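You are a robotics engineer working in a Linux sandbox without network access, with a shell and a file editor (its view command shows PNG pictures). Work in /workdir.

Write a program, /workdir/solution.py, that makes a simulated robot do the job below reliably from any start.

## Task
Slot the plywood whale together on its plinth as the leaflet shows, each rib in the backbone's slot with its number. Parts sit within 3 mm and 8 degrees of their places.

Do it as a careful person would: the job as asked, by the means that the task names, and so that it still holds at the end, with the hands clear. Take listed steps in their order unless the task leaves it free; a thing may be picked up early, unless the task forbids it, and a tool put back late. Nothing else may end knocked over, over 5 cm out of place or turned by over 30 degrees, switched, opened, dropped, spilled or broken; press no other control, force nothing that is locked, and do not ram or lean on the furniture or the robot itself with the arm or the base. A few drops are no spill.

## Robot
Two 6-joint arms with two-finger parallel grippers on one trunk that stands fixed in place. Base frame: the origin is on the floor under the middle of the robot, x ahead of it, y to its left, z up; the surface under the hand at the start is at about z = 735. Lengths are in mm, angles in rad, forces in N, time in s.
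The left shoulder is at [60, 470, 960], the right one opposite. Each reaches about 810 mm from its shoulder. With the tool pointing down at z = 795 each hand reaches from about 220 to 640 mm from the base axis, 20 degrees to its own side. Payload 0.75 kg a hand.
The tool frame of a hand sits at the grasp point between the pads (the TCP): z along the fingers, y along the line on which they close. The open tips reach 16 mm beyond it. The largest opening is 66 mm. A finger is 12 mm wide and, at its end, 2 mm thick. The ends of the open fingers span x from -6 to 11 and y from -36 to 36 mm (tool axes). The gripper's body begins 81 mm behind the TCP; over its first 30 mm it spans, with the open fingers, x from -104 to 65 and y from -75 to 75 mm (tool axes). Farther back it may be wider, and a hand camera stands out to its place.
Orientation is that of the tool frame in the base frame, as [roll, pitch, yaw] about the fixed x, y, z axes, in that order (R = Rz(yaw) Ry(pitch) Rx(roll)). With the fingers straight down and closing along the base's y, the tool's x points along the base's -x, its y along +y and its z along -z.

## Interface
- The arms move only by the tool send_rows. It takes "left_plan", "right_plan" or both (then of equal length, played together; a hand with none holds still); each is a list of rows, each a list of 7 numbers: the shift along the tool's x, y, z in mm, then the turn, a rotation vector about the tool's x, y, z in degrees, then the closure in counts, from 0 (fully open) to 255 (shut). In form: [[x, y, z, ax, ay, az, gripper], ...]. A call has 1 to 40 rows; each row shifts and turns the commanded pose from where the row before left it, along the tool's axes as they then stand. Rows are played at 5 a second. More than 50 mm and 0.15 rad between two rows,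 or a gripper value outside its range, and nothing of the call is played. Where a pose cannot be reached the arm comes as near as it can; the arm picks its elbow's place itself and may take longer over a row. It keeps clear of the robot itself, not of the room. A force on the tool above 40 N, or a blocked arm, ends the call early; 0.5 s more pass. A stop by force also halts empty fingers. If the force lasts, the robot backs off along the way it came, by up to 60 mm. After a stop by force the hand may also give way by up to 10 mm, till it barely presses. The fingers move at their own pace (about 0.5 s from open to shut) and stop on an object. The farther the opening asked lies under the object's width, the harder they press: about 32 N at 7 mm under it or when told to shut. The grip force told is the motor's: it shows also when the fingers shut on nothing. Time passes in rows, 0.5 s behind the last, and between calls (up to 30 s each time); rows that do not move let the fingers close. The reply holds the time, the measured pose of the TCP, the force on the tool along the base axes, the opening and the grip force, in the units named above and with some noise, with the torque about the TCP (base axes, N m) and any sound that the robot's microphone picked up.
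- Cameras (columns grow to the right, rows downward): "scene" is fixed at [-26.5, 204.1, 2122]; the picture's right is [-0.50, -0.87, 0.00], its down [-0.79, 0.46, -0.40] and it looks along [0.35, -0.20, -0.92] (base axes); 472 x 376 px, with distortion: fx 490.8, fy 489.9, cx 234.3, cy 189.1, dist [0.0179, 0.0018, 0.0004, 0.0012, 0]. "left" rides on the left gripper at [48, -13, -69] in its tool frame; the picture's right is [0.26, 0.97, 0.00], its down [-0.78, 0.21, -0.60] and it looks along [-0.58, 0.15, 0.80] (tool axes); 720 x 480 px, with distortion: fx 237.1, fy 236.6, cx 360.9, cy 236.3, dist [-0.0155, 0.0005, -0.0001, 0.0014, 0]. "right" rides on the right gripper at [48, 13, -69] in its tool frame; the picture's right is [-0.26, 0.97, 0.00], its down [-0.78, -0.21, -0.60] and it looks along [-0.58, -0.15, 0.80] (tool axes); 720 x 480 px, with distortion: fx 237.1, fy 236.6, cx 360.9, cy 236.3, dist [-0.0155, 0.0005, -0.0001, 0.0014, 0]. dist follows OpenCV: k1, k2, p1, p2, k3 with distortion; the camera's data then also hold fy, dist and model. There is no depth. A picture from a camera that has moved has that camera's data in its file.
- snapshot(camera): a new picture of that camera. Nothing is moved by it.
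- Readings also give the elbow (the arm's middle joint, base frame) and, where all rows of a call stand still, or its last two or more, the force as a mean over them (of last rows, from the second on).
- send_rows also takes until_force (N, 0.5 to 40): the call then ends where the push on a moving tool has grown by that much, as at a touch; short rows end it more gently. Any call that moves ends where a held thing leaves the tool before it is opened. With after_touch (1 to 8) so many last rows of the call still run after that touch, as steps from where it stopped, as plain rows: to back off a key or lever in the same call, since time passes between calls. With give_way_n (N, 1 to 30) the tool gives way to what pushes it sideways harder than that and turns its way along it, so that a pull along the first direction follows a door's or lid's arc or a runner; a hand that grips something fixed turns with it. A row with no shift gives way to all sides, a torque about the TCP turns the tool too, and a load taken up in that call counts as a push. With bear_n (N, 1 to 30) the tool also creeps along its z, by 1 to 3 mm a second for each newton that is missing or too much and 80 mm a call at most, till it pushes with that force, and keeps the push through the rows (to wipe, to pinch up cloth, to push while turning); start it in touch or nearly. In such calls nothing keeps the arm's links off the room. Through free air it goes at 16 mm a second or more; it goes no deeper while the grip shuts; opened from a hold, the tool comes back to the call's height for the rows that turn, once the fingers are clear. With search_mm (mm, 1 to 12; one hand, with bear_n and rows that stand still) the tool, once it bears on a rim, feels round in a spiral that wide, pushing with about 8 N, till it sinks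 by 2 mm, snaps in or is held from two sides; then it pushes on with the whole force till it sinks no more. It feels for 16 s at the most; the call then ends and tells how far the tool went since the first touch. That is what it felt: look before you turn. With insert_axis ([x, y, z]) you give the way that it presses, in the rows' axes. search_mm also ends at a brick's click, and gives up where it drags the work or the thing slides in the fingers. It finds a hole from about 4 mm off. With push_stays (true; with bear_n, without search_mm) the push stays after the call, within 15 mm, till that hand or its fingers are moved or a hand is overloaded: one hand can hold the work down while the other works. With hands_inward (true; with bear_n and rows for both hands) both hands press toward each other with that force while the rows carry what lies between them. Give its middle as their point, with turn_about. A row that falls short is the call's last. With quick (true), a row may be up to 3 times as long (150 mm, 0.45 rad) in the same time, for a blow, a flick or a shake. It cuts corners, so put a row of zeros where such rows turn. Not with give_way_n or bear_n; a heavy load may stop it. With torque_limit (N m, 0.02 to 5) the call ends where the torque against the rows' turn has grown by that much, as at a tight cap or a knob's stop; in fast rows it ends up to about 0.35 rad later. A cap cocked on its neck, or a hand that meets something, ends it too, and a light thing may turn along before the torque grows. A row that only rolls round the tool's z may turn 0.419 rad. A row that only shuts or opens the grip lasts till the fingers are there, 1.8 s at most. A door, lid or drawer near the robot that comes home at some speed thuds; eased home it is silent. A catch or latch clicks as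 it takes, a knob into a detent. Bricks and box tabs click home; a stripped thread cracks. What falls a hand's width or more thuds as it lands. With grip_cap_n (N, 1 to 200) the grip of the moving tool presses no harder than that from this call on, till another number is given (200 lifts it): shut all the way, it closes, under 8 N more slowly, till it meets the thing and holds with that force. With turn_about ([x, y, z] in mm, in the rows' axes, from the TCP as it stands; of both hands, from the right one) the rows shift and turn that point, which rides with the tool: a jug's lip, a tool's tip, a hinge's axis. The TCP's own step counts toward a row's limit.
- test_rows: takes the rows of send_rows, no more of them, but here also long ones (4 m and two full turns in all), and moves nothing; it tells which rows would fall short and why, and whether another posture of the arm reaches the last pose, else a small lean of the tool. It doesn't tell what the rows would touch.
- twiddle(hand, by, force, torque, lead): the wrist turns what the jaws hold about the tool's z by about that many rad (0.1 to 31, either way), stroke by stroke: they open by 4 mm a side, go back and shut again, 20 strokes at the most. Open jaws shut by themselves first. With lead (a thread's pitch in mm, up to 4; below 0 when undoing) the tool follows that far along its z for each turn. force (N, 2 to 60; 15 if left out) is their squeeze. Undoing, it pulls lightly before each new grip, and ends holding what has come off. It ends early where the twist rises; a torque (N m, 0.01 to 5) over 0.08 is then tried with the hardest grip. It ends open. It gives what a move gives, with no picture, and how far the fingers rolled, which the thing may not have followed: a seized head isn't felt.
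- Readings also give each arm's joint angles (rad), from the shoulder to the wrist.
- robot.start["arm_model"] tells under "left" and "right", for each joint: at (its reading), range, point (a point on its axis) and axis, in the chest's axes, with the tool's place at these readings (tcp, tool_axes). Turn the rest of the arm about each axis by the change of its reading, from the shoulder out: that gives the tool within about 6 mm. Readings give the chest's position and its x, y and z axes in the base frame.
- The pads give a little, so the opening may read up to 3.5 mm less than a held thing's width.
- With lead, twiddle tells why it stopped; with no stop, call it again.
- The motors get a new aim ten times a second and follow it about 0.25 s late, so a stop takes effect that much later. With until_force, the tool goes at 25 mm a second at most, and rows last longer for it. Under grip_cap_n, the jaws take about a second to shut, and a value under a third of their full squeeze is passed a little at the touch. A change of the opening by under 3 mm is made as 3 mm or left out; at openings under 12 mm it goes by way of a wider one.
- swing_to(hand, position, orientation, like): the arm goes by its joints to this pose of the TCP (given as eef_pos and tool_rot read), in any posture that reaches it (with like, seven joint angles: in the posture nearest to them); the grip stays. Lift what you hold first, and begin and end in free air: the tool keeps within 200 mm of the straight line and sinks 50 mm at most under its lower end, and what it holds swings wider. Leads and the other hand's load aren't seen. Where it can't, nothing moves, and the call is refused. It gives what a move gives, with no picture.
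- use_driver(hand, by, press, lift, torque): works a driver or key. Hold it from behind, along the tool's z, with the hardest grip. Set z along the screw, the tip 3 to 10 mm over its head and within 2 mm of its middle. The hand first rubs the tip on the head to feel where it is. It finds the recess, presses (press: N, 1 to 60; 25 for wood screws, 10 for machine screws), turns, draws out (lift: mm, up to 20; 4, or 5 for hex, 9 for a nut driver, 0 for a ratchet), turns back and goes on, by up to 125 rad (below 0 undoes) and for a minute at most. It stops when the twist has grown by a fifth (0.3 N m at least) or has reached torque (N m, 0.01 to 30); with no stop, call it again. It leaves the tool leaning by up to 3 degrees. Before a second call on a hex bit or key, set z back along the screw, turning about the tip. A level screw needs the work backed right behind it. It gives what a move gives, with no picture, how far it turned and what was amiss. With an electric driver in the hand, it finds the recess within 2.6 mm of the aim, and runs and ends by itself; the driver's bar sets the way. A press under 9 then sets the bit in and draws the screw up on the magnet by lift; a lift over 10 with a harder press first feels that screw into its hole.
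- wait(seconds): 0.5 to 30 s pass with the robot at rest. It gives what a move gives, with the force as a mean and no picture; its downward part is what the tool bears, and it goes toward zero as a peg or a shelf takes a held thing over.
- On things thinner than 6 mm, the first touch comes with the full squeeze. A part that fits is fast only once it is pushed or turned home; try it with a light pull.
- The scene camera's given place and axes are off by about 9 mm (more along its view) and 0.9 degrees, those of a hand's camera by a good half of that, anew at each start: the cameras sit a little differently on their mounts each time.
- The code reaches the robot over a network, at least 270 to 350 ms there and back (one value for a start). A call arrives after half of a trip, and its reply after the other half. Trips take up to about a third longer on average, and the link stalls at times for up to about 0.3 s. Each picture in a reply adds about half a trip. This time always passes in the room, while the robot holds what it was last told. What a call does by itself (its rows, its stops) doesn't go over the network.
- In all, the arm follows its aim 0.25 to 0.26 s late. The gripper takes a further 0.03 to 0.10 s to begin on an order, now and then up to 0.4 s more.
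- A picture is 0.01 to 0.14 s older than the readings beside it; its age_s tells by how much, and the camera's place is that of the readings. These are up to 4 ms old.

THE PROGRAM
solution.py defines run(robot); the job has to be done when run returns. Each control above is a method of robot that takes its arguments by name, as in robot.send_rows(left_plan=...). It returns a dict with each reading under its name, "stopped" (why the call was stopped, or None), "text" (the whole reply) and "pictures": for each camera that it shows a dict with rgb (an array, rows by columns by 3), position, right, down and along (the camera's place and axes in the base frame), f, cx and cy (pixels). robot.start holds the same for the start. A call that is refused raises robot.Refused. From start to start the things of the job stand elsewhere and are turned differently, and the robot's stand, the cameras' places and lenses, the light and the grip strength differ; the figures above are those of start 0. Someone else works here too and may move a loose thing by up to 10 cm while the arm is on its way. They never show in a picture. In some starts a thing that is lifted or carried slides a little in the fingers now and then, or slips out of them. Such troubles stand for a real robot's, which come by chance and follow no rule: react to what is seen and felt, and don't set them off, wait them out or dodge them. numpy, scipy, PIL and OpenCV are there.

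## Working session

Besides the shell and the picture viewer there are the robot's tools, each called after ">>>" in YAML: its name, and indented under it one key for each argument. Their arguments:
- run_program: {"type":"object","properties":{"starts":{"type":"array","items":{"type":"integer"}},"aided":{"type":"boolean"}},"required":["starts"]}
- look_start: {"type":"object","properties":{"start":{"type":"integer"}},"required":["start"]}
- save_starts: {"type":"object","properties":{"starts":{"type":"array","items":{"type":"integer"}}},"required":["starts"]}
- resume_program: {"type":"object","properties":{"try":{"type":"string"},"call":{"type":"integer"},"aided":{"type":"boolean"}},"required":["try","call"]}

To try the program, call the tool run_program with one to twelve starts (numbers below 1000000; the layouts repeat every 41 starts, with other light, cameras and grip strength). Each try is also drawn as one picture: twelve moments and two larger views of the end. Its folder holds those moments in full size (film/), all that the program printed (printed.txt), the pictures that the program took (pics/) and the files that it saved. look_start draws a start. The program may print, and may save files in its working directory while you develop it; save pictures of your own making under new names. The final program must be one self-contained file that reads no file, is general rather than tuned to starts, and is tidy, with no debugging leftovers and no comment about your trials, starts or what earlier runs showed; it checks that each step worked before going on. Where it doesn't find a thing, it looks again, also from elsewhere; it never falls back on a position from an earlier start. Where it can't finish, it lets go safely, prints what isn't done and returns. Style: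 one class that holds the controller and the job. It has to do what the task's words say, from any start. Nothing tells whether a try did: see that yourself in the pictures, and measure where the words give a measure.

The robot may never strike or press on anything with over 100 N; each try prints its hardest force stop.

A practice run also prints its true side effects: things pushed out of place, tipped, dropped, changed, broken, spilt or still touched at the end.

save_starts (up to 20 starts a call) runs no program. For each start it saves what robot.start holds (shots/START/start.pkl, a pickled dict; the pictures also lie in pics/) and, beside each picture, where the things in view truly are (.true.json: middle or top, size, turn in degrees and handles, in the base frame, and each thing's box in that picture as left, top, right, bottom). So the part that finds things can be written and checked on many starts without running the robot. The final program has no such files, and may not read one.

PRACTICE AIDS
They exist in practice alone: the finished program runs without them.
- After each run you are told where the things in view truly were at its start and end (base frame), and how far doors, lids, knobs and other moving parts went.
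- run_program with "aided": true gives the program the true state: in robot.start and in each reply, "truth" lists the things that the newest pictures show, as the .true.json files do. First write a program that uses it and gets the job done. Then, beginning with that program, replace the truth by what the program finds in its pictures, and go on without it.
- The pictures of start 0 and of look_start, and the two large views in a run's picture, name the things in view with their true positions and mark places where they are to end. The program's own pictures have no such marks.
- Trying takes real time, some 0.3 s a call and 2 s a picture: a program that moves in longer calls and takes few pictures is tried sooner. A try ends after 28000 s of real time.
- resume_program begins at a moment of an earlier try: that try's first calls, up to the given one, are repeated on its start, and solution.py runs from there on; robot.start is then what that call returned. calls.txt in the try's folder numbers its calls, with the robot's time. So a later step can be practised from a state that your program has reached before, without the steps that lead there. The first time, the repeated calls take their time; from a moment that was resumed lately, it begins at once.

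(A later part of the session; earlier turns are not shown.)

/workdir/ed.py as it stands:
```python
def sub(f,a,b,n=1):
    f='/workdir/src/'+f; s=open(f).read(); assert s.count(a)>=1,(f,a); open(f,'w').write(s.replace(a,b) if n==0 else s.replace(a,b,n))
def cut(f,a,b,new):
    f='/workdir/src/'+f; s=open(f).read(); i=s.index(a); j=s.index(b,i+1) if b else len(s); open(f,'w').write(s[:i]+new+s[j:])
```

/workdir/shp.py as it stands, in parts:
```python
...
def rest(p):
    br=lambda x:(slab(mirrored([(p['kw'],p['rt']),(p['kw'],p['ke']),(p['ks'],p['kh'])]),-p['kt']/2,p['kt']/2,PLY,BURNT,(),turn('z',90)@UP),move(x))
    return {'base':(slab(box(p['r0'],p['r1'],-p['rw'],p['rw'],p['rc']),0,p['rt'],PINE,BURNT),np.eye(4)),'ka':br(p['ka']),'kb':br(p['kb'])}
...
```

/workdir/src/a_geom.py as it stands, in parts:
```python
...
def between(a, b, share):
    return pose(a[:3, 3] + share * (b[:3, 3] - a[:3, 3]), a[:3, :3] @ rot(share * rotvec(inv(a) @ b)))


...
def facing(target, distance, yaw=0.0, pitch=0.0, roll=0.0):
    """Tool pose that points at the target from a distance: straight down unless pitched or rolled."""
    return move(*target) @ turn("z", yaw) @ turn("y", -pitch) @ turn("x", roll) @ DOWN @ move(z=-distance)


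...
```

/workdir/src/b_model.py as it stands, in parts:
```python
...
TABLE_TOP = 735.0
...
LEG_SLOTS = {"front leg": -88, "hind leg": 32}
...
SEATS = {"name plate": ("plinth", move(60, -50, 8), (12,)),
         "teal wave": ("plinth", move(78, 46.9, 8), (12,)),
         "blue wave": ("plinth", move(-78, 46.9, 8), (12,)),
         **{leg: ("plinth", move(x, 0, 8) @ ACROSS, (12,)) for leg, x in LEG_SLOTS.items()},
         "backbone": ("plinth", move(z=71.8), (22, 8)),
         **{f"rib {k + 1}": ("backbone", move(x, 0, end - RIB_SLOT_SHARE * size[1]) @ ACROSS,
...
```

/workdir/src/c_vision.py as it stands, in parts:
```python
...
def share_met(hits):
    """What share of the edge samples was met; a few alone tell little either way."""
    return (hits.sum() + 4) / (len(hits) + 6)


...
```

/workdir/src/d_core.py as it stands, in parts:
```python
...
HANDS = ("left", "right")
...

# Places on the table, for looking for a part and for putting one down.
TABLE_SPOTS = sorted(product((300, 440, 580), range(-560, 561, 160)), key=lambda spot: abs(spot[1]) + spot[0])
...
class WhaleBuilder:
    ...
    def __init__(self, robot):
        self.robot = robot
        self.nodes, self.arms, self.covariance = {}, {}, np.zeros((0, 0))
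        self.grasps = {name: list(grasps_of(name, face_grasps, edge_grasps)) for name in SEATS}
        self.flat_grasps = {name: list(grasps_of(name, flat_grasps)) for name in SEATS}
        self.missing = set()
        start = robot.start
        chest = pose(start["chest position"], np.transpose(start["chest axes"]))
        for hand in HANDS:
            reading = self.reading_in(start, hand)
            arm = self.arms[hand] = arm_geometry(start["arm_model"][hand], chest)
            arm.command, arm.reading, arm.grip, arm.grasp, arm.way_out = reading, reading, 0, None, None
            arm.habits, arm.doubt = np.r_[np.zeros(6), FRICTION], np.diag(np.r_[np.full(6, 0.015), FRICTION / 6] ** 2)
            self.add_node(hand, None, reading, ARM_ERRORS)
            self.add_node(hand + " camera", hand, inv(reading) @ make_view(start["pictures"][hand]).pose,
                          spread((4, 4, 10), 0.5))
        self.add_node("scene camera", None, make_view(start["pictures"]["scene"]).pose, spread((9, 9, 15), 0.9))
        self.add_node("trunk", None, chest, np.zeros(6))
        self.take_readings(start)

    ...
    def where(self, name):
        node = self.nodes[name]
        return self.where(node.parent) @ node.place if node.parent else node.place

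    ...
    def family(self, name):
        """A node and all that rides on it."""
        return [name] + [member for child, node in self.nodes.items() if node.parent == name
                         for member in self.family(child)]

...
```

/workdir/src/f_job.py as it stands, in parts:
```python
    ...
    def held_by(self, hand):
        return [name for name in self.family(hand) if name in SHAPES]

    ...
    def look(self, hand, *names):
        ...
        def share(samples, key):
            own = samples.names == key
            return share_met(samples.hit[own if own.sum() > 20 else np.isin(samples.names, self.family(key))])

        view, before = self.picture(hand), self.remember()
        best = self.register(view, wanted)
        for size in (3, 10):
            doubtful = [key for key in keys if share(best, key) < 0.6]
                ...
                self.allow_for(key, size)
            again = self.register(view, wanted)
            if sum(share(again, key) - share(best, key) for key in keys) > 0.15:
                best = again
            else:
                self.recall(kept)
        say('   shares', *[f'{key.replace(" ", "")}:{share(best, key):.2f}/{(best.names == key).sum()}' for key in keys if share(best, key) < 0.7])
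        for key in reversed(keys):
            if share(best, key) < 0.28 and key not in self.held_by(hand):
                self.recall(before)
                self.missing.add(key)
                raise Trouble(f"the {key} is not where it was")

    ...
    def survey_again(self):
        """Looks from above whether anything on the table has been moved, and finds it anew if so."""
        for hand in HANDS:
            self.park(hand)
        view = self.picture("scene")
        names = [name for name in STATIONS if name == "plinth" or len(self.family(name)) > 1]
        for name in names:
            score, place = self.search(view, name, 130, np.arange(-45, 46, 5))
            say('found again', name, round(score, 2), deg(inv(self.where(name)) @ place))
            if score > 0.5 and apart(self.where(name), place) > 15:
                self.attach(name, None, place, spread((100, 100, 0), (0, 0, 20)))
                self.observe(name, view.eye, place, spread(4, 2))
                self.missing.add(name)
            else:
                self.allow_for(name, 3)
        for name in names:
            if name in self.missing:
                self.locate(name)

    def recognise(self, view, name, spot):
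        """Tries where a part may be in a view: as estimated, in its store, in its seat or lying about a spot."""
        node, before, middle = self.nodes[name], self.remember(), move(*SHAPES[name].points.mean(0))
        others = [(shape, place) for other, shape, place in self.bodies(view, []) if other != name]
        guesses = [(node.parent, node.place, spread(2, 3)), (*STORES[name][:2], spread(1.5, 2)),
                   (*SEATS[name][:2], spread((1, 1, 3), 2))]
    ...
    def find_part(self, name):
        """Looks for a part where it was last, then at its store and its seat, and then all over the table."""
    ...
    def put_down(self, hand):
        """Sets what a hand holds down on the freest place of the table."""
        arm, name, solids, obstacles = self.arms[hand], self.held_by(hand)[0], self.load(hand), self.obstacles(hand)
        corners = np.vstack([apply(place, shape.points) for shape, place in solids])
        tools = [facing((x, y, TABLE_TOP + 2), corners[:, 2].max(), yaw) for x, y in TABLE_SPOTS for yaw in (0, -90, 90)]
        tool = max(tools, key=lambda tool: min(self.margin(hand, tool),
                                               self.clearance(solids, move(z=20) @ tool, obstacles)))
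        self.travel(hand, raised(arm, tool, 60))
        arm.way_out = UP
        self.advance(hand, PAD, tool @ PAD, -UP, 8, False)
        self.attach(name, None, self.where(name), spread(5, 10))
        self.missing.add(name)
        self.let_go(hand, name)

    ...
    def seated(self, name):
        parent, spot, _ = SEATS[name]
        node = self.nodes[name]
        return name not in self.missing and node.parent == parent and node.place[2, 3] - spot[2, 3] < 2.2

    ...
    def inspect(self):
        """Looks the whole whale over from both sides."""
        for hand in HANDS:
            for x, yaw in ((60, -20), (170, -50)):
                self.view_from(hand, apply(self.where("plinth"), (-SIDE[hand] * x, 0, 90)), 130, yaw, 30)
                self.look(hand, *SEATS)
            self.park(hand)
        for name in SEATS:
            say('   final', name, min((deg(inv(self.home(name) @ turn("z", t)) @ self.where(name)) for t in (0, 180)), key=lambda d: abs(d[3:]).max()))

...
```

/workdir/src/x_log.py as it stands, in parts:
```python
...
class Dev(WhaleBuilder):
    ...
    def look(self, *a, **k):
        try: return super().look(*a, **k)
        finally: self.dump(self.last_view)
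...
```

```bash
cd /workdir; python - <<'E'
from ed import *
sub('f_job.py','''            own = samples.names == key
            return share_met(samples.hit[own if own.sum() > 20 else np.isin(samples.names, self.family(key))])
''','''            own = samples.names == key
            return share_met(samples.hit[own]) if own.sum() > 20 else family_share(samples, key)

        def family_share(samples, key):
            return share_met(samples.hit[np.isin(samples.names, self.family(key))])
''')
sub('f_job.py','''            if share(best, key) < 0.28 and key not in self.held_by(hand):''','''            if max(share(best, key), family_share(best, key)) < 0.28 and key not in self.held_by(hand):''')
sub('f_job.py','''        for hand in HANDS:
            if self.held_by(hand) and name not in self.held_by(hand):
                self.put_down(hand)
        if name in self.missing:
            self.find_part(name)
        if self.seated(name):
            return
''','''        if name in self.missing:
            self.find_part(name)
        if self.seated(name):
            return
        for hand in HANDS:
            if self.held_by(hand) and name not in self.held_by(hand):
                self.put_down(hand)
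''')
sub('f_job.py','''        """Sets what a hand holds down on the freest place of the table."""''','''        """Sets what a hand holds down on the freest place between a rack and the plinth or the backbone's rest."""''')
sub('f_job.py','''        tools = [facing((x, y, TABLE_TOP + 2), corners[:, 2].max(), yaw) for x, y in TABLE_SPOTS for yaw in (0, -90, 90)]
''','''        spots = [between(self.where(side + " rack"), self.where(middle), part)[:2, 3]
                 for side, middle, part in product(HANDS, ("plinth", "rest"), np.arange(0.25, 0.7, 0.05))]
        tools = [facing((*spot, TABLE_TOP + 2), corners[:, 2].max(), yaw) for spot in spots for yaw in (0, -90, 90)]
''')
sub('d_core.py','# Places on the table, for looking for a part and for putting one down.','# Where to look for a part that is lost.')
sub('f_job.py','''                self.look(hand, *SEATS)
''','''                self.look(hand, *[name for name in SEATS if name not in LEG_SLOTS])
''')
sub('f_job.py','''"""Looks the whole whale over from both sides."""''','''"""Looks the whale over from both sides; a backbone in its place vouches for the legs in its shade."""''')
E
./build.sh src/x_log.py; cat src/x_log.py; grep -n "def between" -A8 src/a_geom.py; export OMP_NUM_THREADS=1; timeout 550 python fake.py 3 2>&1 | tail -5
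```

```text
import pickle, os, re, traceback
np.set_printoptions(precision=2, suppress=True, linewidth=250)
def say(*a): print(*a, file=open('log.txt', 'a'))
def deg(p): t = untwist(p); return np.r_[t[:3], np.degrees(t[3:])]
class Dev(WhaleBuilder):
    n = 0
    def picture(self, camera, tag=''):
        v = super().picture(camera); v.n = self.n; self.n += 1; v.tag = tag; self.last_view = v
        self.dump(v); return v
    def dump(self, v):
        d = dict(vars(v)); d['rgb'] = cv2.imencode('.png', v.rgb.astype('u1'))[1]
        d['where'] = {n: self.where(n) for n in self.nodes}; pass
        pickle.dump(d, open(f'view_{v.n:03d}.pkl', 'wb'))
    def register(self, view, wanted):
        view.before = getattr(view, 'before', None) or (self.remember(), {h: Record(**vars(a)) for h, a in self.arms.items()}, list(wanted))
        before = {n: inv(self.where(view.eye)) @ self.where(n) for n in wanted}
        s = super().register(view, wanted)
        say('  reg', view.n, view.eye, ' '.join(f'{n.replace(" ", "")}:{s.hit[s.names == n].sum()}/{(s.names == n).sum()}' for n in wanted if (s.names == n).any()),
            'moved', deg(inv(before[wanted[0]]) @ inv(self.where(view.eye)) @ self.where(wanted[0])))
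        return s
    def look(self, *a, **k):
        try: return super().look(*a, **k)
        finally: self.dump(self.last_view)
    def steer(self, hand, focus, goal, way, free=True):
        super().steer(hand, focus, goal, way, free)
        e = self.where(hand) @ focus
        print(hand, int(free), *way.round(1), *(e - goal)[:3, 3].round(2), *np.degrees(rotvec(e @ inv(goal))).round(2), file=open('steer.txt', 'a'))
    def take_readings(self, reply):
        self.reply = reply; super().take_readings(reply)
    def play(self, hand, commands, *a, **k):
        try: super().play(hand, commands, *a, **k)
        finally:
            r = self.reply; arm = self.arms[hand]
            say(hand[0], 't', r['t'], 'at', np.round(self.where(hand)[:3, 3], 1), 'lag', np.round(1000 * (joints_for(arm, arm.reading) - joints_for(arm, arm.command))).astype(int),
                'sag', np.round(1000 * arm.habits[:6]).astype(int), 'F', r[hand + '_wrist_force'], 'op', arm.opening, r['stopped'] or '', [l[:200] for l in r['text'].split('\n') if not re.match('(t:|left_|right_|left joints allow|right joints allow|chest|stops so|hardest|stopped|truth)', l)] or '')
def _trace(name):
    def f(self, *a, **k):
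        say(' >', name, *[x for x in a if isinstance(x, (str, int, float)) and not isinstance(x, bool)])
        try: return getattr(WhaleBuilder, name)(self, *a, **k)
        except Trouble as e:
            if not getattr(e, 'said', 0): say('!! TROUBLE in', name, type(e).__name__, e); e.said = 1
            raise
    setattr(Dev, name, f)
for _n in 'advance back_off travel grip let_go pick hand_over steady set_in install draw_in_plinth clear_hands survey_again locate find_part put_down inspect'.split(): _trace(_n)
def run(robot):
    b = Dev(robot)
    try: b.build()
    except Exception as e:
        say(traceback.format_exc()); print('EXC', repr(e))
        for c in ('scene', 'left', 'right'): b.picture(c)
    b.finish()
67:def between(a, b, share):
68-    return pose(a[:3, 3] + share * (b[:3, 3] - a[:3, 3]), a[:3, :3] @ rot(share * rotvec(inv(a) @ b)))
69-
70-
71-def apart(a, b):
72-    """How far two poses differ, in mm at a hand's length from their origin."""
73-    return np.linalg.norm(untwist(inv(a) @ b) * (1, 1, 1, 150, 150, 150))
74-
75-
/tmp/fk3 996 424 lat rms [0.59 0.52] z mean/sd 0.32 1.01 rot rms [0.24 0.29 0.14] max [0.74 1.07 0.74]
The whale is built.
calls 1205 looks [272]
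```

>>> run_program:
  starts: [1,2,4,6,13,14,15,16,18,19,53,49]
  aided: true

```text
start 1: the program ran to its end; ended at 2752 s after 1612 calls; force stops 0; side effects: none; picture: runs/031_start1/film.png
truly, at the start (base frame, mm): slotted plinth middle [493.0, 50.0, 745.0], turned -95.0 degrees; plywood leg middle [604.0, 437.0, 782.0], turned -82.0 degrees; plywood leg middle [617.0, -306.0, 782.0], turned -82.0 degrees; blue wave middle [337.0, 401.0, 757.0], turned -82.0 degrees; teal wave middle [403.0, -335.0, 757.0], turned -82.0 degrees; black name plate middle [349.0, -342.0, 756.0], turned -82.0 degrees; beige rib middle [396.0, 362.0, 772.0], turned -82.0 degrees; blue rib middle [450.0, 369.0, 776.0], turned -82.0 degrees; white flipper rib middle [497.0, 422.0, 779.0], turned -82.0 degrees; beige rib middle [557.0, 384.0, 780.0], turned -82.0 degrees; blue rib middle [545.0, 475.0, 779.0], turned -82.0 degrees; white rib middle [438.0, 461.0, 778.0], turned -82.0 degrees; beige rib middle [569.0, -359.0, 775.0], turned -82.0 degrees; blue rib middle [557.0, -268.0, 772.0], turned -82.0 degrees; white rib middle [504.0, -275.0, 769.0], turned -82.0 degrees; beige rib middle [462.0, -373.0, 766.0], turned -82.0 degrees
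truly, at the end (base frame, mm): slotted plinth middle [465.0, 45.0, 745.0], turned -98.0 degrees; plywood leg middle [478.0, 132.0, 786.0], turned -9.0 degrees; plywood leg middle [461.0, 13.0, 786.0], turned -9.0 degrees; blue wave middle [523.0, 115.0, 761.0], turned 82.0 degrees; teal wave middle [501.0, -39.0, 761.0], turned 82.0 degrees; black name plate middle [407.0, -7.0, 760.0], turned -98.0 degrees; beige rib middle [488.0, 192.0, 826.0], turned -9.0 degrees; blue rib middle [484.0, 168.0, 827.0], turned -9.0 degrees; white flipper rib middle [481.0, 144.0, 827.0], turned -9.0 degrees; beige rib middle [477.0, 120.0, 827.0], turned -9.0 degrees; blue rib middle [473.0, 97.0, 827.0], turned -8.0 degrees; white rib middle [470.0, 73.0, 827.0], turned 171.0 degrees; beige rib middle [466.0, 49.0, 827.0], turned -9.0 degrees; blue rib middle [463.0, 25.0, 826.0], turned -9.0 degrees; white rib middle [459.0, 2.0, 826.0], turned 171.0 degrees; beige rib middle [455.0, -22.0, 827.0], turned 172.0 degrees
The whale is built.

start 2: the program ran to its end; ended at 2666 s after 1550 calls; force stops 0; side effects: none; picture: runs/031_start2/film.png
truly, at the start (base frame, mm): slotted plinth middle [452.0, -46.0, 745.0], turned -92.0 degrees; plywood leg middle [558.0, 333.0, 782.0], turned -105.0 degrees; plywood leg middle [584.0, -384.0, 782.0], turned -77.0 degrees; blue wave middle [297.0, 404.0, 757.0], turned -105.0 degrees; teal wave middle [374.0, -431.0, 757.0], turned -77.0 degrees; black name plate middle [321.0, -443.0, 756.0], turned -77.0 degrees; beige rib middle [337.0, 345.0, 772.0], turned -105.0 degrees; blue rib middle [389.0, 331.0, 776.0], turned -105.0 degrees; white flipper rib middle [454.0, 361.0, 779.0], turned -105.0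 degrees; beige rib middle [494.0, 302.0, 780.0], turned -105.0 degrees; blue rib middle [518.0, 391.0, 779.0], turned -105.0 degrees; white rib middle [414.0, 420.0, 778.0], turned -105.0 degrees; beige rib middle [542.0, -441.0, 775.0], turned -77.0 degrees; blue rib middle [522.0, -351.0, 772.0], turned -77.0 degrees; white rib middle [469.0, -363.0, 769.0], turned -77.0 degrees; beige rib middle [436.0, -464.0, 766.0], turned -77.0 degrees
truly, at the end (base frame, mm): slotted plinth middle [452.0, -46.0, 745.0], turned -92.0 degrees; plywood leg middle [455.0, 42.0, 786.0], turned -2.0 degrees; plywood leg middle [451.0, -78.0, 786.0], turned -2.0 degrees; blue wave middle [501.0, 30.0, 761.0], turned -92.0 degrees; teal wave middle [496.0, -125.0, 761.0], turned 88.0 degrees; black name plate middle [400.0, -105.0, 760.0], turned -92.0 degrees; beige rib middle [457.0, 102.0, 826.0], turned 178.0 degrees; blue rib middle [456.0, 78.0, 827.0], turned 178.0 degrees; white flipper rib middle [456.0, 54.0, 827.0], turned -2.0 degrees; beige rib middle [455.0, 30.0, 827.0], turned -2.0 degrees; blue rib middle [454.0, 6.0, 827.0], turned 178.0 degrees; white rib middle [453.0, -18.0, 827.0], turned -2.0 degrees; beige rib middle [452.0, -42.0, 827.0], turned -1.0 degrees; blue rib middle [452.0, -66.0, 826.0], turned 178.0 degrees; white rib middle [451.0, -90.0, 826.0], turned 178.0 degrees; beige rib middle [450.0, -114.0, 827.0], turned 178.0 degrees
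The whale is built.

start 4: the program ran to its end; ended at 2670 s after 1592 calls; force stops 0; side effects: none; picture: runs/031_start4/film.png
truly, at the start (base frame, mm): slotted plinth middle [532.0, 50.0, 745.0], turned -87.0 degrees; plywood leg middle [702.0, 447.0, 782.0], turned -86.0 degrees; plywood leg middle [671.0, -290.0, 782.0], turned -93.0 degrees; blue wave middle [432.0, 428.0, 757.0], turned -86.0 degrees; teal wave middle [456.0, -281.0, 757.0], turned -93.0 degrees; black name plate middle [402.0, -279.0, 756.0], turned -93.0 degrees; beige rib middle [489.0, 386.0, 772.0], turned -86.0 degrees; blue rib middle [543.0, 390.0, 776.0], turned -86.0 degrees; white flipper rib middle [594.0, 439.0, 779.0], turned -86.0 degrees; beige rib middle [651.0, 397.0, 780.0], turned -86.0 degrees; blue rib middle [645.0, 489.0, 779.0], turned -86.0 degrees; white rib middle [537.0, 482.0, 778.0], turned -86.0 degrees; beige rib middle [615.0, -334.0, 775.0], turned -93.0 degrees; blue rib middle [619.0, -242.0, 772.0], turned -93.0 degrees; white rib middle [565.0, -240.0, 769.0], turned -93.0 degrees; beige rib middle [508.0, -329.0, 766.0], turned -93.0 degrees
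truly, at the end (base frame, mm): slotted plinth middle [511.0, 41.0, 745.0], turned -89.0 degrees; plywood leg middle [509.0, 129.0, 786.0], turned -179.0 degrees; plywood leg middle [512.0, 9.0, 786.0], turned 1.0 degrees; blue wave middle [556.0, 120.0, 761.0], turned 91.0 degrees; teal wave middle [560.0, -36.0, 761.0], turned -88.0 degrees; black name plate middle [463.0, -21.0, 760.0], turned -89.0 degrees; beige rib middle [508.0, 189.0, 826.0], turned 1.0 degrees; blue rib middle [508.0, 165.0, 827.0], turned 1.0 degrees; white flipper rib middle [509.0, 141.0, 827.0], turned 0.0 degrees; beige rib middle [510.0, 117.0, 827.0], turned 1.0 degrees; blue rib middle [510.0, 93.0, 827.0], turned 1.0 degrees; white rib middle [510.0, 69.0, 827.0], turned 2.0 degrees; beige rib middle [511.0, 45.0, 827.0], turned -179.0 degrees; blue rib middle [511.0, 21.0, 826.0], turned -179.0 degrees; white rib middle [512.0, -3.0, 826.0], turned -177.0 degrees; beige rib middle [512.0, -27.0, 827.0], turned -179.0 degrees
The whale is built.

start 6: the program ran to its end; ended at 2825 s after 1551 calls; force stops 0; side effects: none; picture: runs/031_start6/film.png
truly, at the start (base frame, mm): slotted plinth middle [441.0, 7.0, 745.0], turned -94.0 degrees; plywood leg middle [599.0, 321.0, 782.0], turned -103.0 degrees; plywood leg middle [569.0, -364.0, 782.0], turned -90.0 degrees; blue wave middle [336.0, 384.0, 757.0], turned -103.0 degrees; teal wave middle [353.0, -364.0, 757.0], turned -90.0 degrees; black name plate middle [299.0, -364.0, 756.0], turned -90.0 degrees; beige rib middle [378.0, 327.0, 772.0], turned -103.0 degrees; blue rib middle [431.0, 314.0, 776.0], turned -103.0 degrees; white flipper rib middle [494.0, 346.0, 779.0], turned -103.0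 degrees; beige rib middle [536.0, 289.0, 780.0], turned -103.0 degrees; blue rib middle [557.0, 379.0, 779.0], turned -103.0 degrees; white rib middle [452.0, 404.0, 778.0], turned -103.0 degrees; beige rib middle [515.0, -410.0, 775.0], turned -90.0 degrees; blue rib middle [515.0, -318.0, 772.0], turned -90.0 degrees; white rib middle [461.0, -318.0, 769.0], turned -90.0 degrees; beige rib middle [407.0, -410.0, 766.0], turned -90.0 degrees
truly, at the end (base frame, mm): slotted plinth middle [441.0, 7.0, 745.0], turned -94.0 degrees; plywood leg middle [447.0, 95.0, 786.0], turned -4.0 degrees; plywood leg middle [440.0, -25.0, 786.0], turned 176.0 degrees; blue wave middle [493.0, 82.0, 761.0], turned 86.0 degrees; teal wave middle [484.0, -73.0, 761.0], turned 86.0 degrees; black name plate middle [388.0, -49.0, 760.0], turned -94.0 degrees; beige rib middle [451.0, 155.0, 826.0], turned -4.0 degrees; blue rib middle [449.0, 131.0, 827.0], turned -4.0 degrees; white flipper rib middle [448.0, 107.0, 827.0], turned -3.0 degrees; beige rib middle [447.0, 83.0, 827.0], turned -3.0 degrees; blue rib middle [445.0, 59.0, 827.0], turned -3.0 degrees; white rib middle [444.0, 35.0, 827.0], turned -4.0 degrees; beige rib middle [442.0, 11.0, 827.0], turned 177.0 degrees; blue rib middle [440.0, -13.0, 826.0], turned 176.0 degrees; white rib middle [439.0, -37.0, 826.0], turned 177.0 degrees; beige rib middle [438.0, -61.0, 827.0], turned 177.0 degrees
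Trying again: the rib 4 is not where it was
The whale is built.

start 13: the program ran to its end; ended at 2706 s after 1580 calls; force stops 0; side effects: none; picture: runs/031_start13/film.png
truly, at the start (base frame, mm): slotted plinth middle [433.0, -107.0, 745.0], turned -94.0 degrees; plywood leg middle [674.0, 271.0, 782.0], turned -90.0 degrees; plywood leg middle [571.0, -402.0, 782.0], turned -89.0 degrees; blue wave middle [404.0, 271.0, 757.0], turned -90.0 degrees; teal wave middle [355.0, -405.0, 757.0], turned -89.0 degrees; black name plate middle [301.0, -406.0, 756.0], turned -89.0 degrees; beige rib middle [458.0, 225.0, 772.0], turned -90.0 degrees; blue rib middle [512.0, 225.0, 776.0], turned -90.0 degrees; white flipper rib middle [566.0, 271.0, 779.0], turned -90.0 degrees; beige rib middle [620.0, 225.0, 780.0], turned -90.0 degrees; blue rib middle [620.0, 317.0, 779.0], turned -90.0 degrees; white rib middle [512.0, 317.0, 778.0], turned -90.0 degrees; beige rib middle [518.0, -449.0, 775.0], turned -89.0 degrees; blue rib middle [516.0, -357.0, 772.0], turned -89.0 degrees; white rib middle [462.0, -357.0, 769.0], turned -89.0 degrees; beige rib middle [410.0, -450.0, 766.0], turned -89.0 degrees
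truly, at the end (base frame, mm): slotted plinth middle [434.0, -107.0, 745.0], turned -94.0 degrees; plywood leg middle [440.0, -20.0, 786.0], turned 176.0 degrees; plywood leg middle [432.0, -139.0, 786.0], turned -4.0 degrees; blue wave middle [486.0, -33.0, 761.0], turned 86.0 degrees; teal wave middle [475.0, -189.0, 761.0], turned -94.0 degrees; black name plate middle [380.0, -164.0, 760.0], turned -94.0 degrees; beige rib middle [445.0, 40.0, 826.0], turned -3.0 degrees; blue rib middle [443.0, 16.0, 827.0], turned -4.0 degrees; white flipper rib middle [441.0, -8.0, 827.0], turned -4.0 degrees; beige rib middle [440.0, -32.0, 827.0], turned -4.0 degrees; blue rib middle [438.0, -56.0, 827.0], turned -4.0 degrees; white rib middle [436.0, -80.0, 827.0], turned -4.0 degrees; beige rib middle [435.0, -103.0, 827.0], turned 176.0 degrees; blue rib middle [433.0, -127.0, 826.0], turned 174.0 degrees; white rib middle [431.0, -152.0, 826.0], turned 176.0 degrees; beige rib middle [430.0, -175.0, 827.0], turned 176.0 degrees
The whale is built.

start 14: the program ran to its end; ended at 2558 s after 1516 calls; force stops 0; side effects: none; picture: runs/031_start14/film.png
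truly, at the start (base frame, mm): slotted plinth middle [411.0, 38.0, 745.0], turned -93.0 degrees; plywood leg middle [619.0, 426.0, 782.0], turned -88.0 degrees; plywood leg middle [560.0, -412.0, 782.0], turned -117.0 degrees; blue wave middle [349.0, 417.0, 757.0], turned -88.0 degrees; teal wave middle [367.0, -316.0, 757.0], turned -117.0 degrees; black name plate middle [319.0, -292.0, 756.0], turned -117.0 degrees; beige rib middle [405.0, 373.0, 772.0], turned -88.0 degrees; blue rib middle [459.0, 375.0, 776.0], turned -88.0 degrees; white flipper rib middle [511.0, 423.0, 779.0], turned -88.0 degrees; beige rib middle [567.0, 378.0, 780.0], turned -88.0 degrees; blue rib middle [564.0, 470.0, 779.0], turned -88.0 degrees; white rib middle [456.0, 467.0, 778.0], turned -88.0 degrees; beige rib middle [491.0, -429.0, 775.0], turned -117.0 degrees; blue rib middle [533.0, -347.0, 772.0], turned -117.0 degrees; white rib middle [484.0, -323.0, 769.0], turned -117.0 degrees; beige rib middle [395.0, -381.0, 766.0], turned -117.0 degrees
truly, at the end (base frame, mm): slotted plinth middle [412.0, 38.0, 745.0], turned -93.0 degrees; plywood leg middle [416.0, 126.0, 786.0], turned 177.0 degrees; plywood leg middle [410.0, 6.0, 786.0], turned 177.0 degrees; blue wave middle [462.0, 114.0, 761.0], turned 87.0 degrees; teal wave middle [455.0, -42.0, 761.0], turned 87.0 degrees; black name plate middle [359.0, -19.0, 760.0], turned -93.0 degrees; beige rib middle [419.0, 186.0, 826.0], turned -3.0 degrees; blue rib middle [418.0, 162.0, 827.0], turned -3.0 degrees; white flipper rib middle [417.0, 138.0, 827.0], turned 177.0 degrees; beige rib middle [416.0, 114.0, 827.0], turned 177.0 degrees; blue rib middle [414.0, 90.0, 827.0], turned 177.0 degrees; white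 rib middle [413.0, 66.0, 827.0], turned 177.0 degrees; beige rib middle [412.0, 42.0, 827.0], turned 178.0 degrees; blue rib middle [411.0, 19.0, 826.0], turned 177.0 degrees; white rib middle [409.0, -6.0, 826.0], turned 177.0 degrees; beige rib middle [409.0, -29.0, 827.0], turned 177.0 degrees
The whale is built.

start 15: the program ran to its end; ended at 2615 s after 1506 calls; force stops 0; side effects: none; picture: runs/031_start15/film.png
truly, at the start (base frame, mm): slotted plinth middle [432.0, 69.0, 745.0], turned -100.0 degrees; plywood leg middle [556.0, 520.0, 782.0], turned -75.0 degrees; plywood leg middle [674.0, -295.0, 782.0], turned -98.0 degrees; blue wave middle [295.0, 449.0, 757.0], turned -75.0 degrees; teal wave middle [459.0, -266.0, 757.0], turned -98.0 degrees; black name plate middle [406.0, -259.0, 756.0], turned -98.0 degrees; beige rib middle [360.0, 419.0, 772.0], turned -75.0 degrees; blue rib middle [412.0, 433.0, 776.0], turned -75.0 degrees; white flipper rib middle [452.0, 492.0, 779.0], turned -75.0 degrees; beige rib middle [516.0, 462.0, 780.0], turned -75.0 degrees; blue rib middle [492.0, 550.0, 779.0], turned -75.0 degrees; white rib middle [387.0, 522.0, 778.0], turned -75.0 degrees; beige rib middle [614.0, -333.0, 775.0], turned -98.0 degrees; blue rib middle [626.0, -242.0, 772.0], turned -98.0 degrees; white rib middle [573.0, -235.0, 769.0], turned -98.0 degrees; beige rib middle [507.0, -319.0, 766.0], turned -98.0 degrees
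truly, at the end (base frame, mm): slotted plinth middle [432.0, 69.0, 745.0], turned -100.0 degrees; plywood leg middle [448.0, 156.0, 786.0], turned 170.0 degrees; plywood leg middle [427.0, 37.0, 786.0], turned -10.0 degrees; teal wave middle [464.0, -16.0, 761.0], turned -100.0 degrees; black name plate middle [372.0, 19.0, 760.0], turned -100.0 degrees; beige rib middle [458.0, 215.0, 826.0], turned -10.0 degrees; blue rib middle [454.0, 191.0, 827.0], turned 170.0 degrees; white flipper rib middle [450.0, 167.0, 827.0], turned 170.0 degrees; beige rib middle [446.0, 143.0, 827.0], turned 170.0 degrees; blue rib middle [441.0, 120.0, 827.0], turned -10.0 degrees; white rib middle [437.0, 96.0, 827.0], turned 170.0 degrees; beige rib middle [433.0, 73.0, 827.0], turned -10.0 degrees; blue rib middle [429.0, 49.0, 826.0], turned 169.0 degrees; white rib middle [425.0, 26.0, 826.0], turned -10.0 degrees; beige rib middle [420.0, 2.0, 827.0], turned 170.0 degrees; blue rib middle [416.0, -22.0, 828.0], turned -10.0 degrees
The whale is built.

start 16: the program ran to its end; ended at 3171 s after 1797 calls; force stops 0; side effects: none; picture: runs/031_start16/film.png
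truly, at the start (base frame, mm): slotted plinth middle [465.0, 66.0, 745.0], turned -91.0 degrees; plywood leg middle [706.0, 456.0, 782.0], turned -77.0 degrees; plywood leg middle [598.0, -335.0, 782.0], turned -91.0 degrees; blue wave middle [443.0, 395.0, 757.0], turned -77.0 degrees; teal wave middle [382.0, -331.0, 757.0], turned -91.0 degrees; black name plate middle [328.0, -330.0, 756.0], turned -91.0 degrees; beige rib middle [506.0, 363.0, 772.0], turned -77.0 degrees; blue rib middle [558.0, 375.0, 776.0], turned -77.0 degrees; white flipper rib middle [601.0, 432.0, 779.0], turned -77.0 degrees; beige rib middle [664.0, 399.0, 780.0], turned -77.0 degrees; blue rib middle [643.0, 489.0, 779.0], turned -77.0 degrees; white rib middle [538.0, 465.0, 778.0], turned -77.0 degrees; beige rib middle [543.0, -380.0, 775.0], turned -91.0 degrees; blue rib middle [545.0, -288.0, 772.0], turned -91.0 degrees; white rib middle [491.0, -287.0, 769.0], turned -91.0 degrees; beige rib middle [435.0, -378.0, 766.0], turned -91.0 degrees
truly, at the end (base frame, mm): slotted plinth middle [465.0, 67.0, 745.0], turned -91.0 degrees; plywood leg middle [468.0, 155.0, 786.0], turned 179.0 degrees; plywood leg middle [465.0, 35.0, 786.0], turned 179.0 degrees; blue wave middle [514.0, 144.0, 761.0], turned 89.0 degrees; teal wave middle [511.0, -12.0, 761.0], turned 89.0 degrees; black name plate middle [414.0, 8.0, 760.0], turned -91.0 degrees; beige rib middle [470.0, 215.0, 826.0], turned -1.0 degrees; blue rib middle [469.0, 191.0, 827.0], turned 179.0 degrees; white flipper rib middle [468.0, 167.0, 827.0], turned -2.0 degrees; beige rib middle [468.0, 143.0, 827.0], turned -1.0 degrees; blue rib middle [467.0, 119.0, 827.0], turned -1.0 degrees; white rib middle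 [467.0, 95.0, 827.0], turned -1.0 degrees; beige rib middle [466.0, 71.0, 827.0], turned -1.0 degrees; blue rib middle [465.0, 47.0, 826.0], turned 179.0 degrees; white rib middle [465.0, 23.0, 826.0], turned 179.0 degrees; beige rib middle [464.0, -1.0, 827.0], turned -1.0 degrees
The whale is built.

start 18: the program ran to its end; ended at 2654 s after 1581 calls; force stops 0; side effects: none; picture: runs/031_start18/film.png
truly, at the start (base frame, mm): slotted plinth middle [440.0, 20.0, 745.0], turned -84.0 degrees; plywood leg middle [601.0, 350.0, 782.0], turned -89.0 degrees; plywood leg middle [612.0, -422.0, 782.0], turned -106.0 degrees; blue wave middle [331.0, 347.0, 757.0], turned -89.0 degrees; teal wave middle [405.0, -362.0, 757.0], turned -106.0 degrees; black name plate middle [353.0, -347.0, 756.0], turned -106.0 degrees; beige rib middle [386.0, 302.0, 772.0], turned -89.0 degrees; blue rib middle [440.0, 302.0, 776.0], turned -89.0 degrees; white flipper rib middle [493.0, 349.0, 779.0], turned -89.0 degrees; beige rib middle [548.0, 304.0, 780.0], turned -89.0 degrees; blue rib middle [547.0, 396.0, 779.0], turned -89.0 degrees; white rib middle [439.0, 394.0, 778.0], turned -89.0 degrees; beige rib middle [548.0, -451.0, 775.0], turned -106.0 degrees; blue rib middle [573.0, -363.0, 772.0], turned -106.0 degrees; white rib middle [521.0, -348.0, 769.0], turned -106.0 degrees; beige rib middle [444.0, -421.0, 766.0], turned -106.0 degrees
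truly, at the end (base frame, mm): slotted plinth middle [441.0, 20.0, 745.0], turned -84.0 degrees; plywood leg middle [432.0, 108.0, 786.0], turned 6.0 degrees; plywood leg middle [444.0, -12.0, 786.0], turned -174.0 degrees; blue wave middle [479.0, 103.0, 761.0], turned 96.0 degrees; teal wave middle [495.0, -53.0, 761.0], turned 96.0 degrees; black name plate middle [397.0, -44.0, 760.0], turned -84.0 degrees; beige rib middle [427.0, 167.0, 826.0], turned 5.0 degrees; blue rib middle [429.0, 143.0, 827.0], turned -175.0 degrees; white flipper rib middle [431.0, 120.0, 827.0], turned 5.0 degrees; beige rib middle [434.0, 96.0, 827.0], turned 5.0 degrees; blue rib middle [436.0, 72.0, 827.0], turned 5.0 degrees; white rib middle [438.0, 48.0, 827.0], turned -174.0 degrees; beige rib middle [440.0, 24.0, 827.0], turned -175.0 degrees; blue rib middle [442.0, 0.0, 826.0], turned -175.0 degrees; white rib middle [445.0, -24.0, 826.0], turned 5.0 degrees; beige rib middle [447.0, -48.0, 827.0], turned -174.0 degrees
The whale is built.

start 19: the program ran to its end; ended at 2644 s after 1562 calls; force stops 0; side effects: none; picture: runs/031_start19/film.png
truly, at the start (base frame, mm): slotted plinth middle [442.0, -16.0, 745.0], turned -88.0 degrees; plywood leg middle [679.0, 352.0, 782.0], turned -77.0 degrees; plywood leg middle [640.0, -455.0, 782.0], turned -104.0 degrees; blue wave middle [416.0, 289.0, 757.0], turned -77.0 degrees; teal wave middle [430.0, -405.0, 757.0], turned -104.0 degrees; black name plate middle [377.0, -392.0, 756.0], turned -104.0 degrees; beige rib middle [480.0, 257.0, 772.0], turned -77.0 degrees; blue rib middle [532.0, 269.0, 776.0], turned -77.0 degrees; white flipper rib middle [574.0, 327.0, 779.0], turned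 -77.0 degrees; beige rib middle [637.0, 295.0, 780.0], turned -77.0 degrees; blue rib middle [616.0, 384.0, 779.0], turned -77.0 degrees; white rib middle [511.0, 359.0, 778.0], turned -77.0 degrees; beige rib middle [577.0, -487.0, 775.0], turned -104.0 degrees; blue rib middle [598.0, -398.0, 772.0], turned -104.0 degrees; white rib middle [546.0, -385.0, 769.0], turned -104.0 degrees; beige rib middle [472.0, -462.0, 766.0], turned -104.0 degrees
truly, at the end (base frame, mm): slotted plinth middle [442.0, -17.0, 745.0], turned -89.0 degrees; plywood leg middle [440.0, 71.0, 786.0], turned -179.0 degrees; plywood leg middle [443.0, -49.0, 786.0], turned -179.0 degrees; blue wave middle [487.0, 62.0, 761.0], turned 91.0 degrees; teal wave middle [491.0, -93.0, 761.0], turned 91.0 degrees; black name plate middle [393.0, -78.0, 760.0], turned -89.0 degrees; beige rib middle [438.0, 132.0, 826.0], turned -179.0 degrees; blue rib middle [439.0, 108.0, 827.0], turned 2.0 degrees; white flipper rib middle [440.0, 84.0, 827.0], turned 1.0 degrees; beige rib middle [440.0, 59.0, 827.0], turned 2.0 degrees; blue rib middle [441.0, 35.0, 827.0], turned 2.0 degrees; white rib middle [442.0, 12.0, 827.0], turned 1.0 degrees; beige rib middle [443.0, -12.0, 827.0], turned -179.0 degrees; blue rib middle [443.0, -36.0, 826.0], turned -179.0 degrees; white rib middle [444.0, -60.0, 826.0], turned 2.0 degrees; beige rib middle [444.0, -84.0, 827.0], turned -179.0 degrees
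The whale is built.

start 53: the program ran to its end; ended at 2893 s after 1718 calls; force stops 0; side effects: none; picture: runs/031_start53/film.png
truly, at the start (base frame, mm): slotted plinth middle [517.0, 62.0, 745.0], turned -94.0 degrees; plywood leg middle [760.0, 480.0, 782.0], turned -91.0 degrees; plywood leg middle [712.0, -285.0, 782.0], turned -84.0 degrees; blue wave middle [490.0, 483.0, 757.0], turned -91.0 degrees; teal wave middle [497.0, -308.0, 757.0], turned -84.0 degrees; black name plate middle [443.0, -314.0, 756.0], turned -84.0 degrees; beige rib middle [544.0, 436.0, 772.0], turned -91.0 degrees; blue rib middle [598.0, 435.0, 776.0], turned -91.0 degrees; white flipper rib middle [652.0, 481.0, 779.0], turned -91.0 degrees; beige rib middle [706.0, 434.0, 780.0], turned -91.0 degrees; blue rib middle [707.0, 526.0, 779.0], turned -91.0 degrees; white rib middle [599.0, 527.0, 778.0], turned -91.0 degrees; beige rib middle [663.0, -336.0, 775.0], turned -84.0 degrees; blue rib middle [653.0, -245.0, 772.0], turned -84.0 degrees; white rib middle [599.0, -251.0, 769.0], turned -84.0 degrees; beige rib middle [555.0, -348.0, 766.0], turned -84.0 degrees
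truly, at the end (base frame, mm): slotted plinth middle [501.0, 56.0, 745.0], turned -96.0 degrees; plywood leg middle [510.0, 143.0, 786.0], turned 174.0 degrees; plywood leg middle [498.0, 24.0, 786.0], turned -6.0 degrees; blue wave middle [556.0, 129.0, 761.0], turned 84.0 degrees; teal wave middle [540.0, -27.0, 761.0], turned -96.0 degrees; black name plate middle [445.0, 1.0, 760.0], turned -96.0 degrees; beige rib middle [516.0, 203.0, 826.0], turned -6.0 degrees; blue rib middle [513.0, 179.0, 827.0], turned 174.0 degrees; white flipper rib middle [511.0, 155.0, 827.0], turned 174.0 degrees; beige rib middle [509.0, 131.0, 827.0], turned 174.0 degrees; blue rib middle [506.0, 107.0, 827.0], turned 174.0 degrees; white rib middle [504.0, 83.0, 827.0], turned 174.0 degrees; beige rib middle [501.0, 59.0, 827.0], turned -6.0 degrees; blue rib middle [498.0, 36.0, 826.0], turned -6.0 degrees; white rib middle [496.0, 12.0, 826.0], turned -6.0 degrees; beige rib middle [494.0, -12.0, 827.0], turned 174.0 degrees
The whale is built.

start 49: the program ran to its end; ended at 2638 s after 1532 calls; force stops 0; side effects: none; picture: runs/031_start49/film.png
truly, at the start (base frame, mm): slotted plinth middle [378.0, 19.0, 745.0], turned -84.0 degrees; plywood leg middle [543.0, 434.0, 782.0], turned -89.0 degrees; plywood leg middle [553.0, -313.0, 782.0], turned -84.0 degrees; blue wave middle [273.0, 429.0, 757.0], turned -89.0 degrees; teal wave middle [338.0, -335.0, 757.0], turned -84.0 degrees; black name plate middle [284.0, -340.0, 756.0], turned -84.0 degrees; beige rib middle [328.0, 384.0, 772.0], turned -89.0 degrees; blue rib middle [382.0, 385.0, 776.0], turned -89.0 degrees; white flipper rib middle [435.0, 432.0, 779.0], turned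 -89.0 degrees; beige rib middle [490.0, 387.0, 780.0], turned -89.0 degrees; blue rib middle [488.0, 479.0, 779.0], turned -89.0 degrees; white rib middle [380.0, 477.0, 778.0], turned -89.0 degrees; beige rib middle [504.0, -364.0, 775.0], turned -84.0 degrees; blue rib middle [494.0, -272.0, 772.0], turned -84.0 degrees; white rib middle [441.0, -278.0, 769.0], turned -84.0 degrees; beige rib middle [396.0, -375.0, 766.0], turned -84.0 degrees
truly, at the end (base frame, mm): slotted plinth middle [378.0, 19.0, 745.0], turned -84.0 degrees; plywood leg middle [369.0, 106.0, 786.0], turned -174.0 degrees; plywood leg middle [381.0, -13.0, 786.0], turned -174.0 degrees; blue wave middle [417.0, 101.0, 761.0], turned 96.0 degrees; teal wave middle [433.0, -54.0, 761.0], turned 96.0 degrees; black name plate middle [335.0, -46.0, 760.0], turned -84.0 degrees; beige rib middle [363.0, 166.0, 826.0], turned -174.0 degrees; blue rib middle [366.0, 142.0, 827.0], turned 6.0 degrees; white flipper rib middle [368.0, 118.0, 827.0], turned 6.0 degrees; beige rib middle [370.0, 94.0, 827.0], turned 6.0 degrees; blue rib middle [373.0, 70.0, 827.0], turned 6.0 degrees; white rib middle [375.0, 46.0, 827.0], turned 5.0 degrees; beige rib middle [378.0, 22.0, 827.0], turned -174.0 degrees; blue rib middle [380.0, -1.0, 826.0], turned -175.0 degrees; white rib middle [383.0, -25.0, 826.0], turned -174.0 degrees; beige rib middle [385.0, -49.0, 827.0], turned -174.0 degrees
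The whale is built.
```

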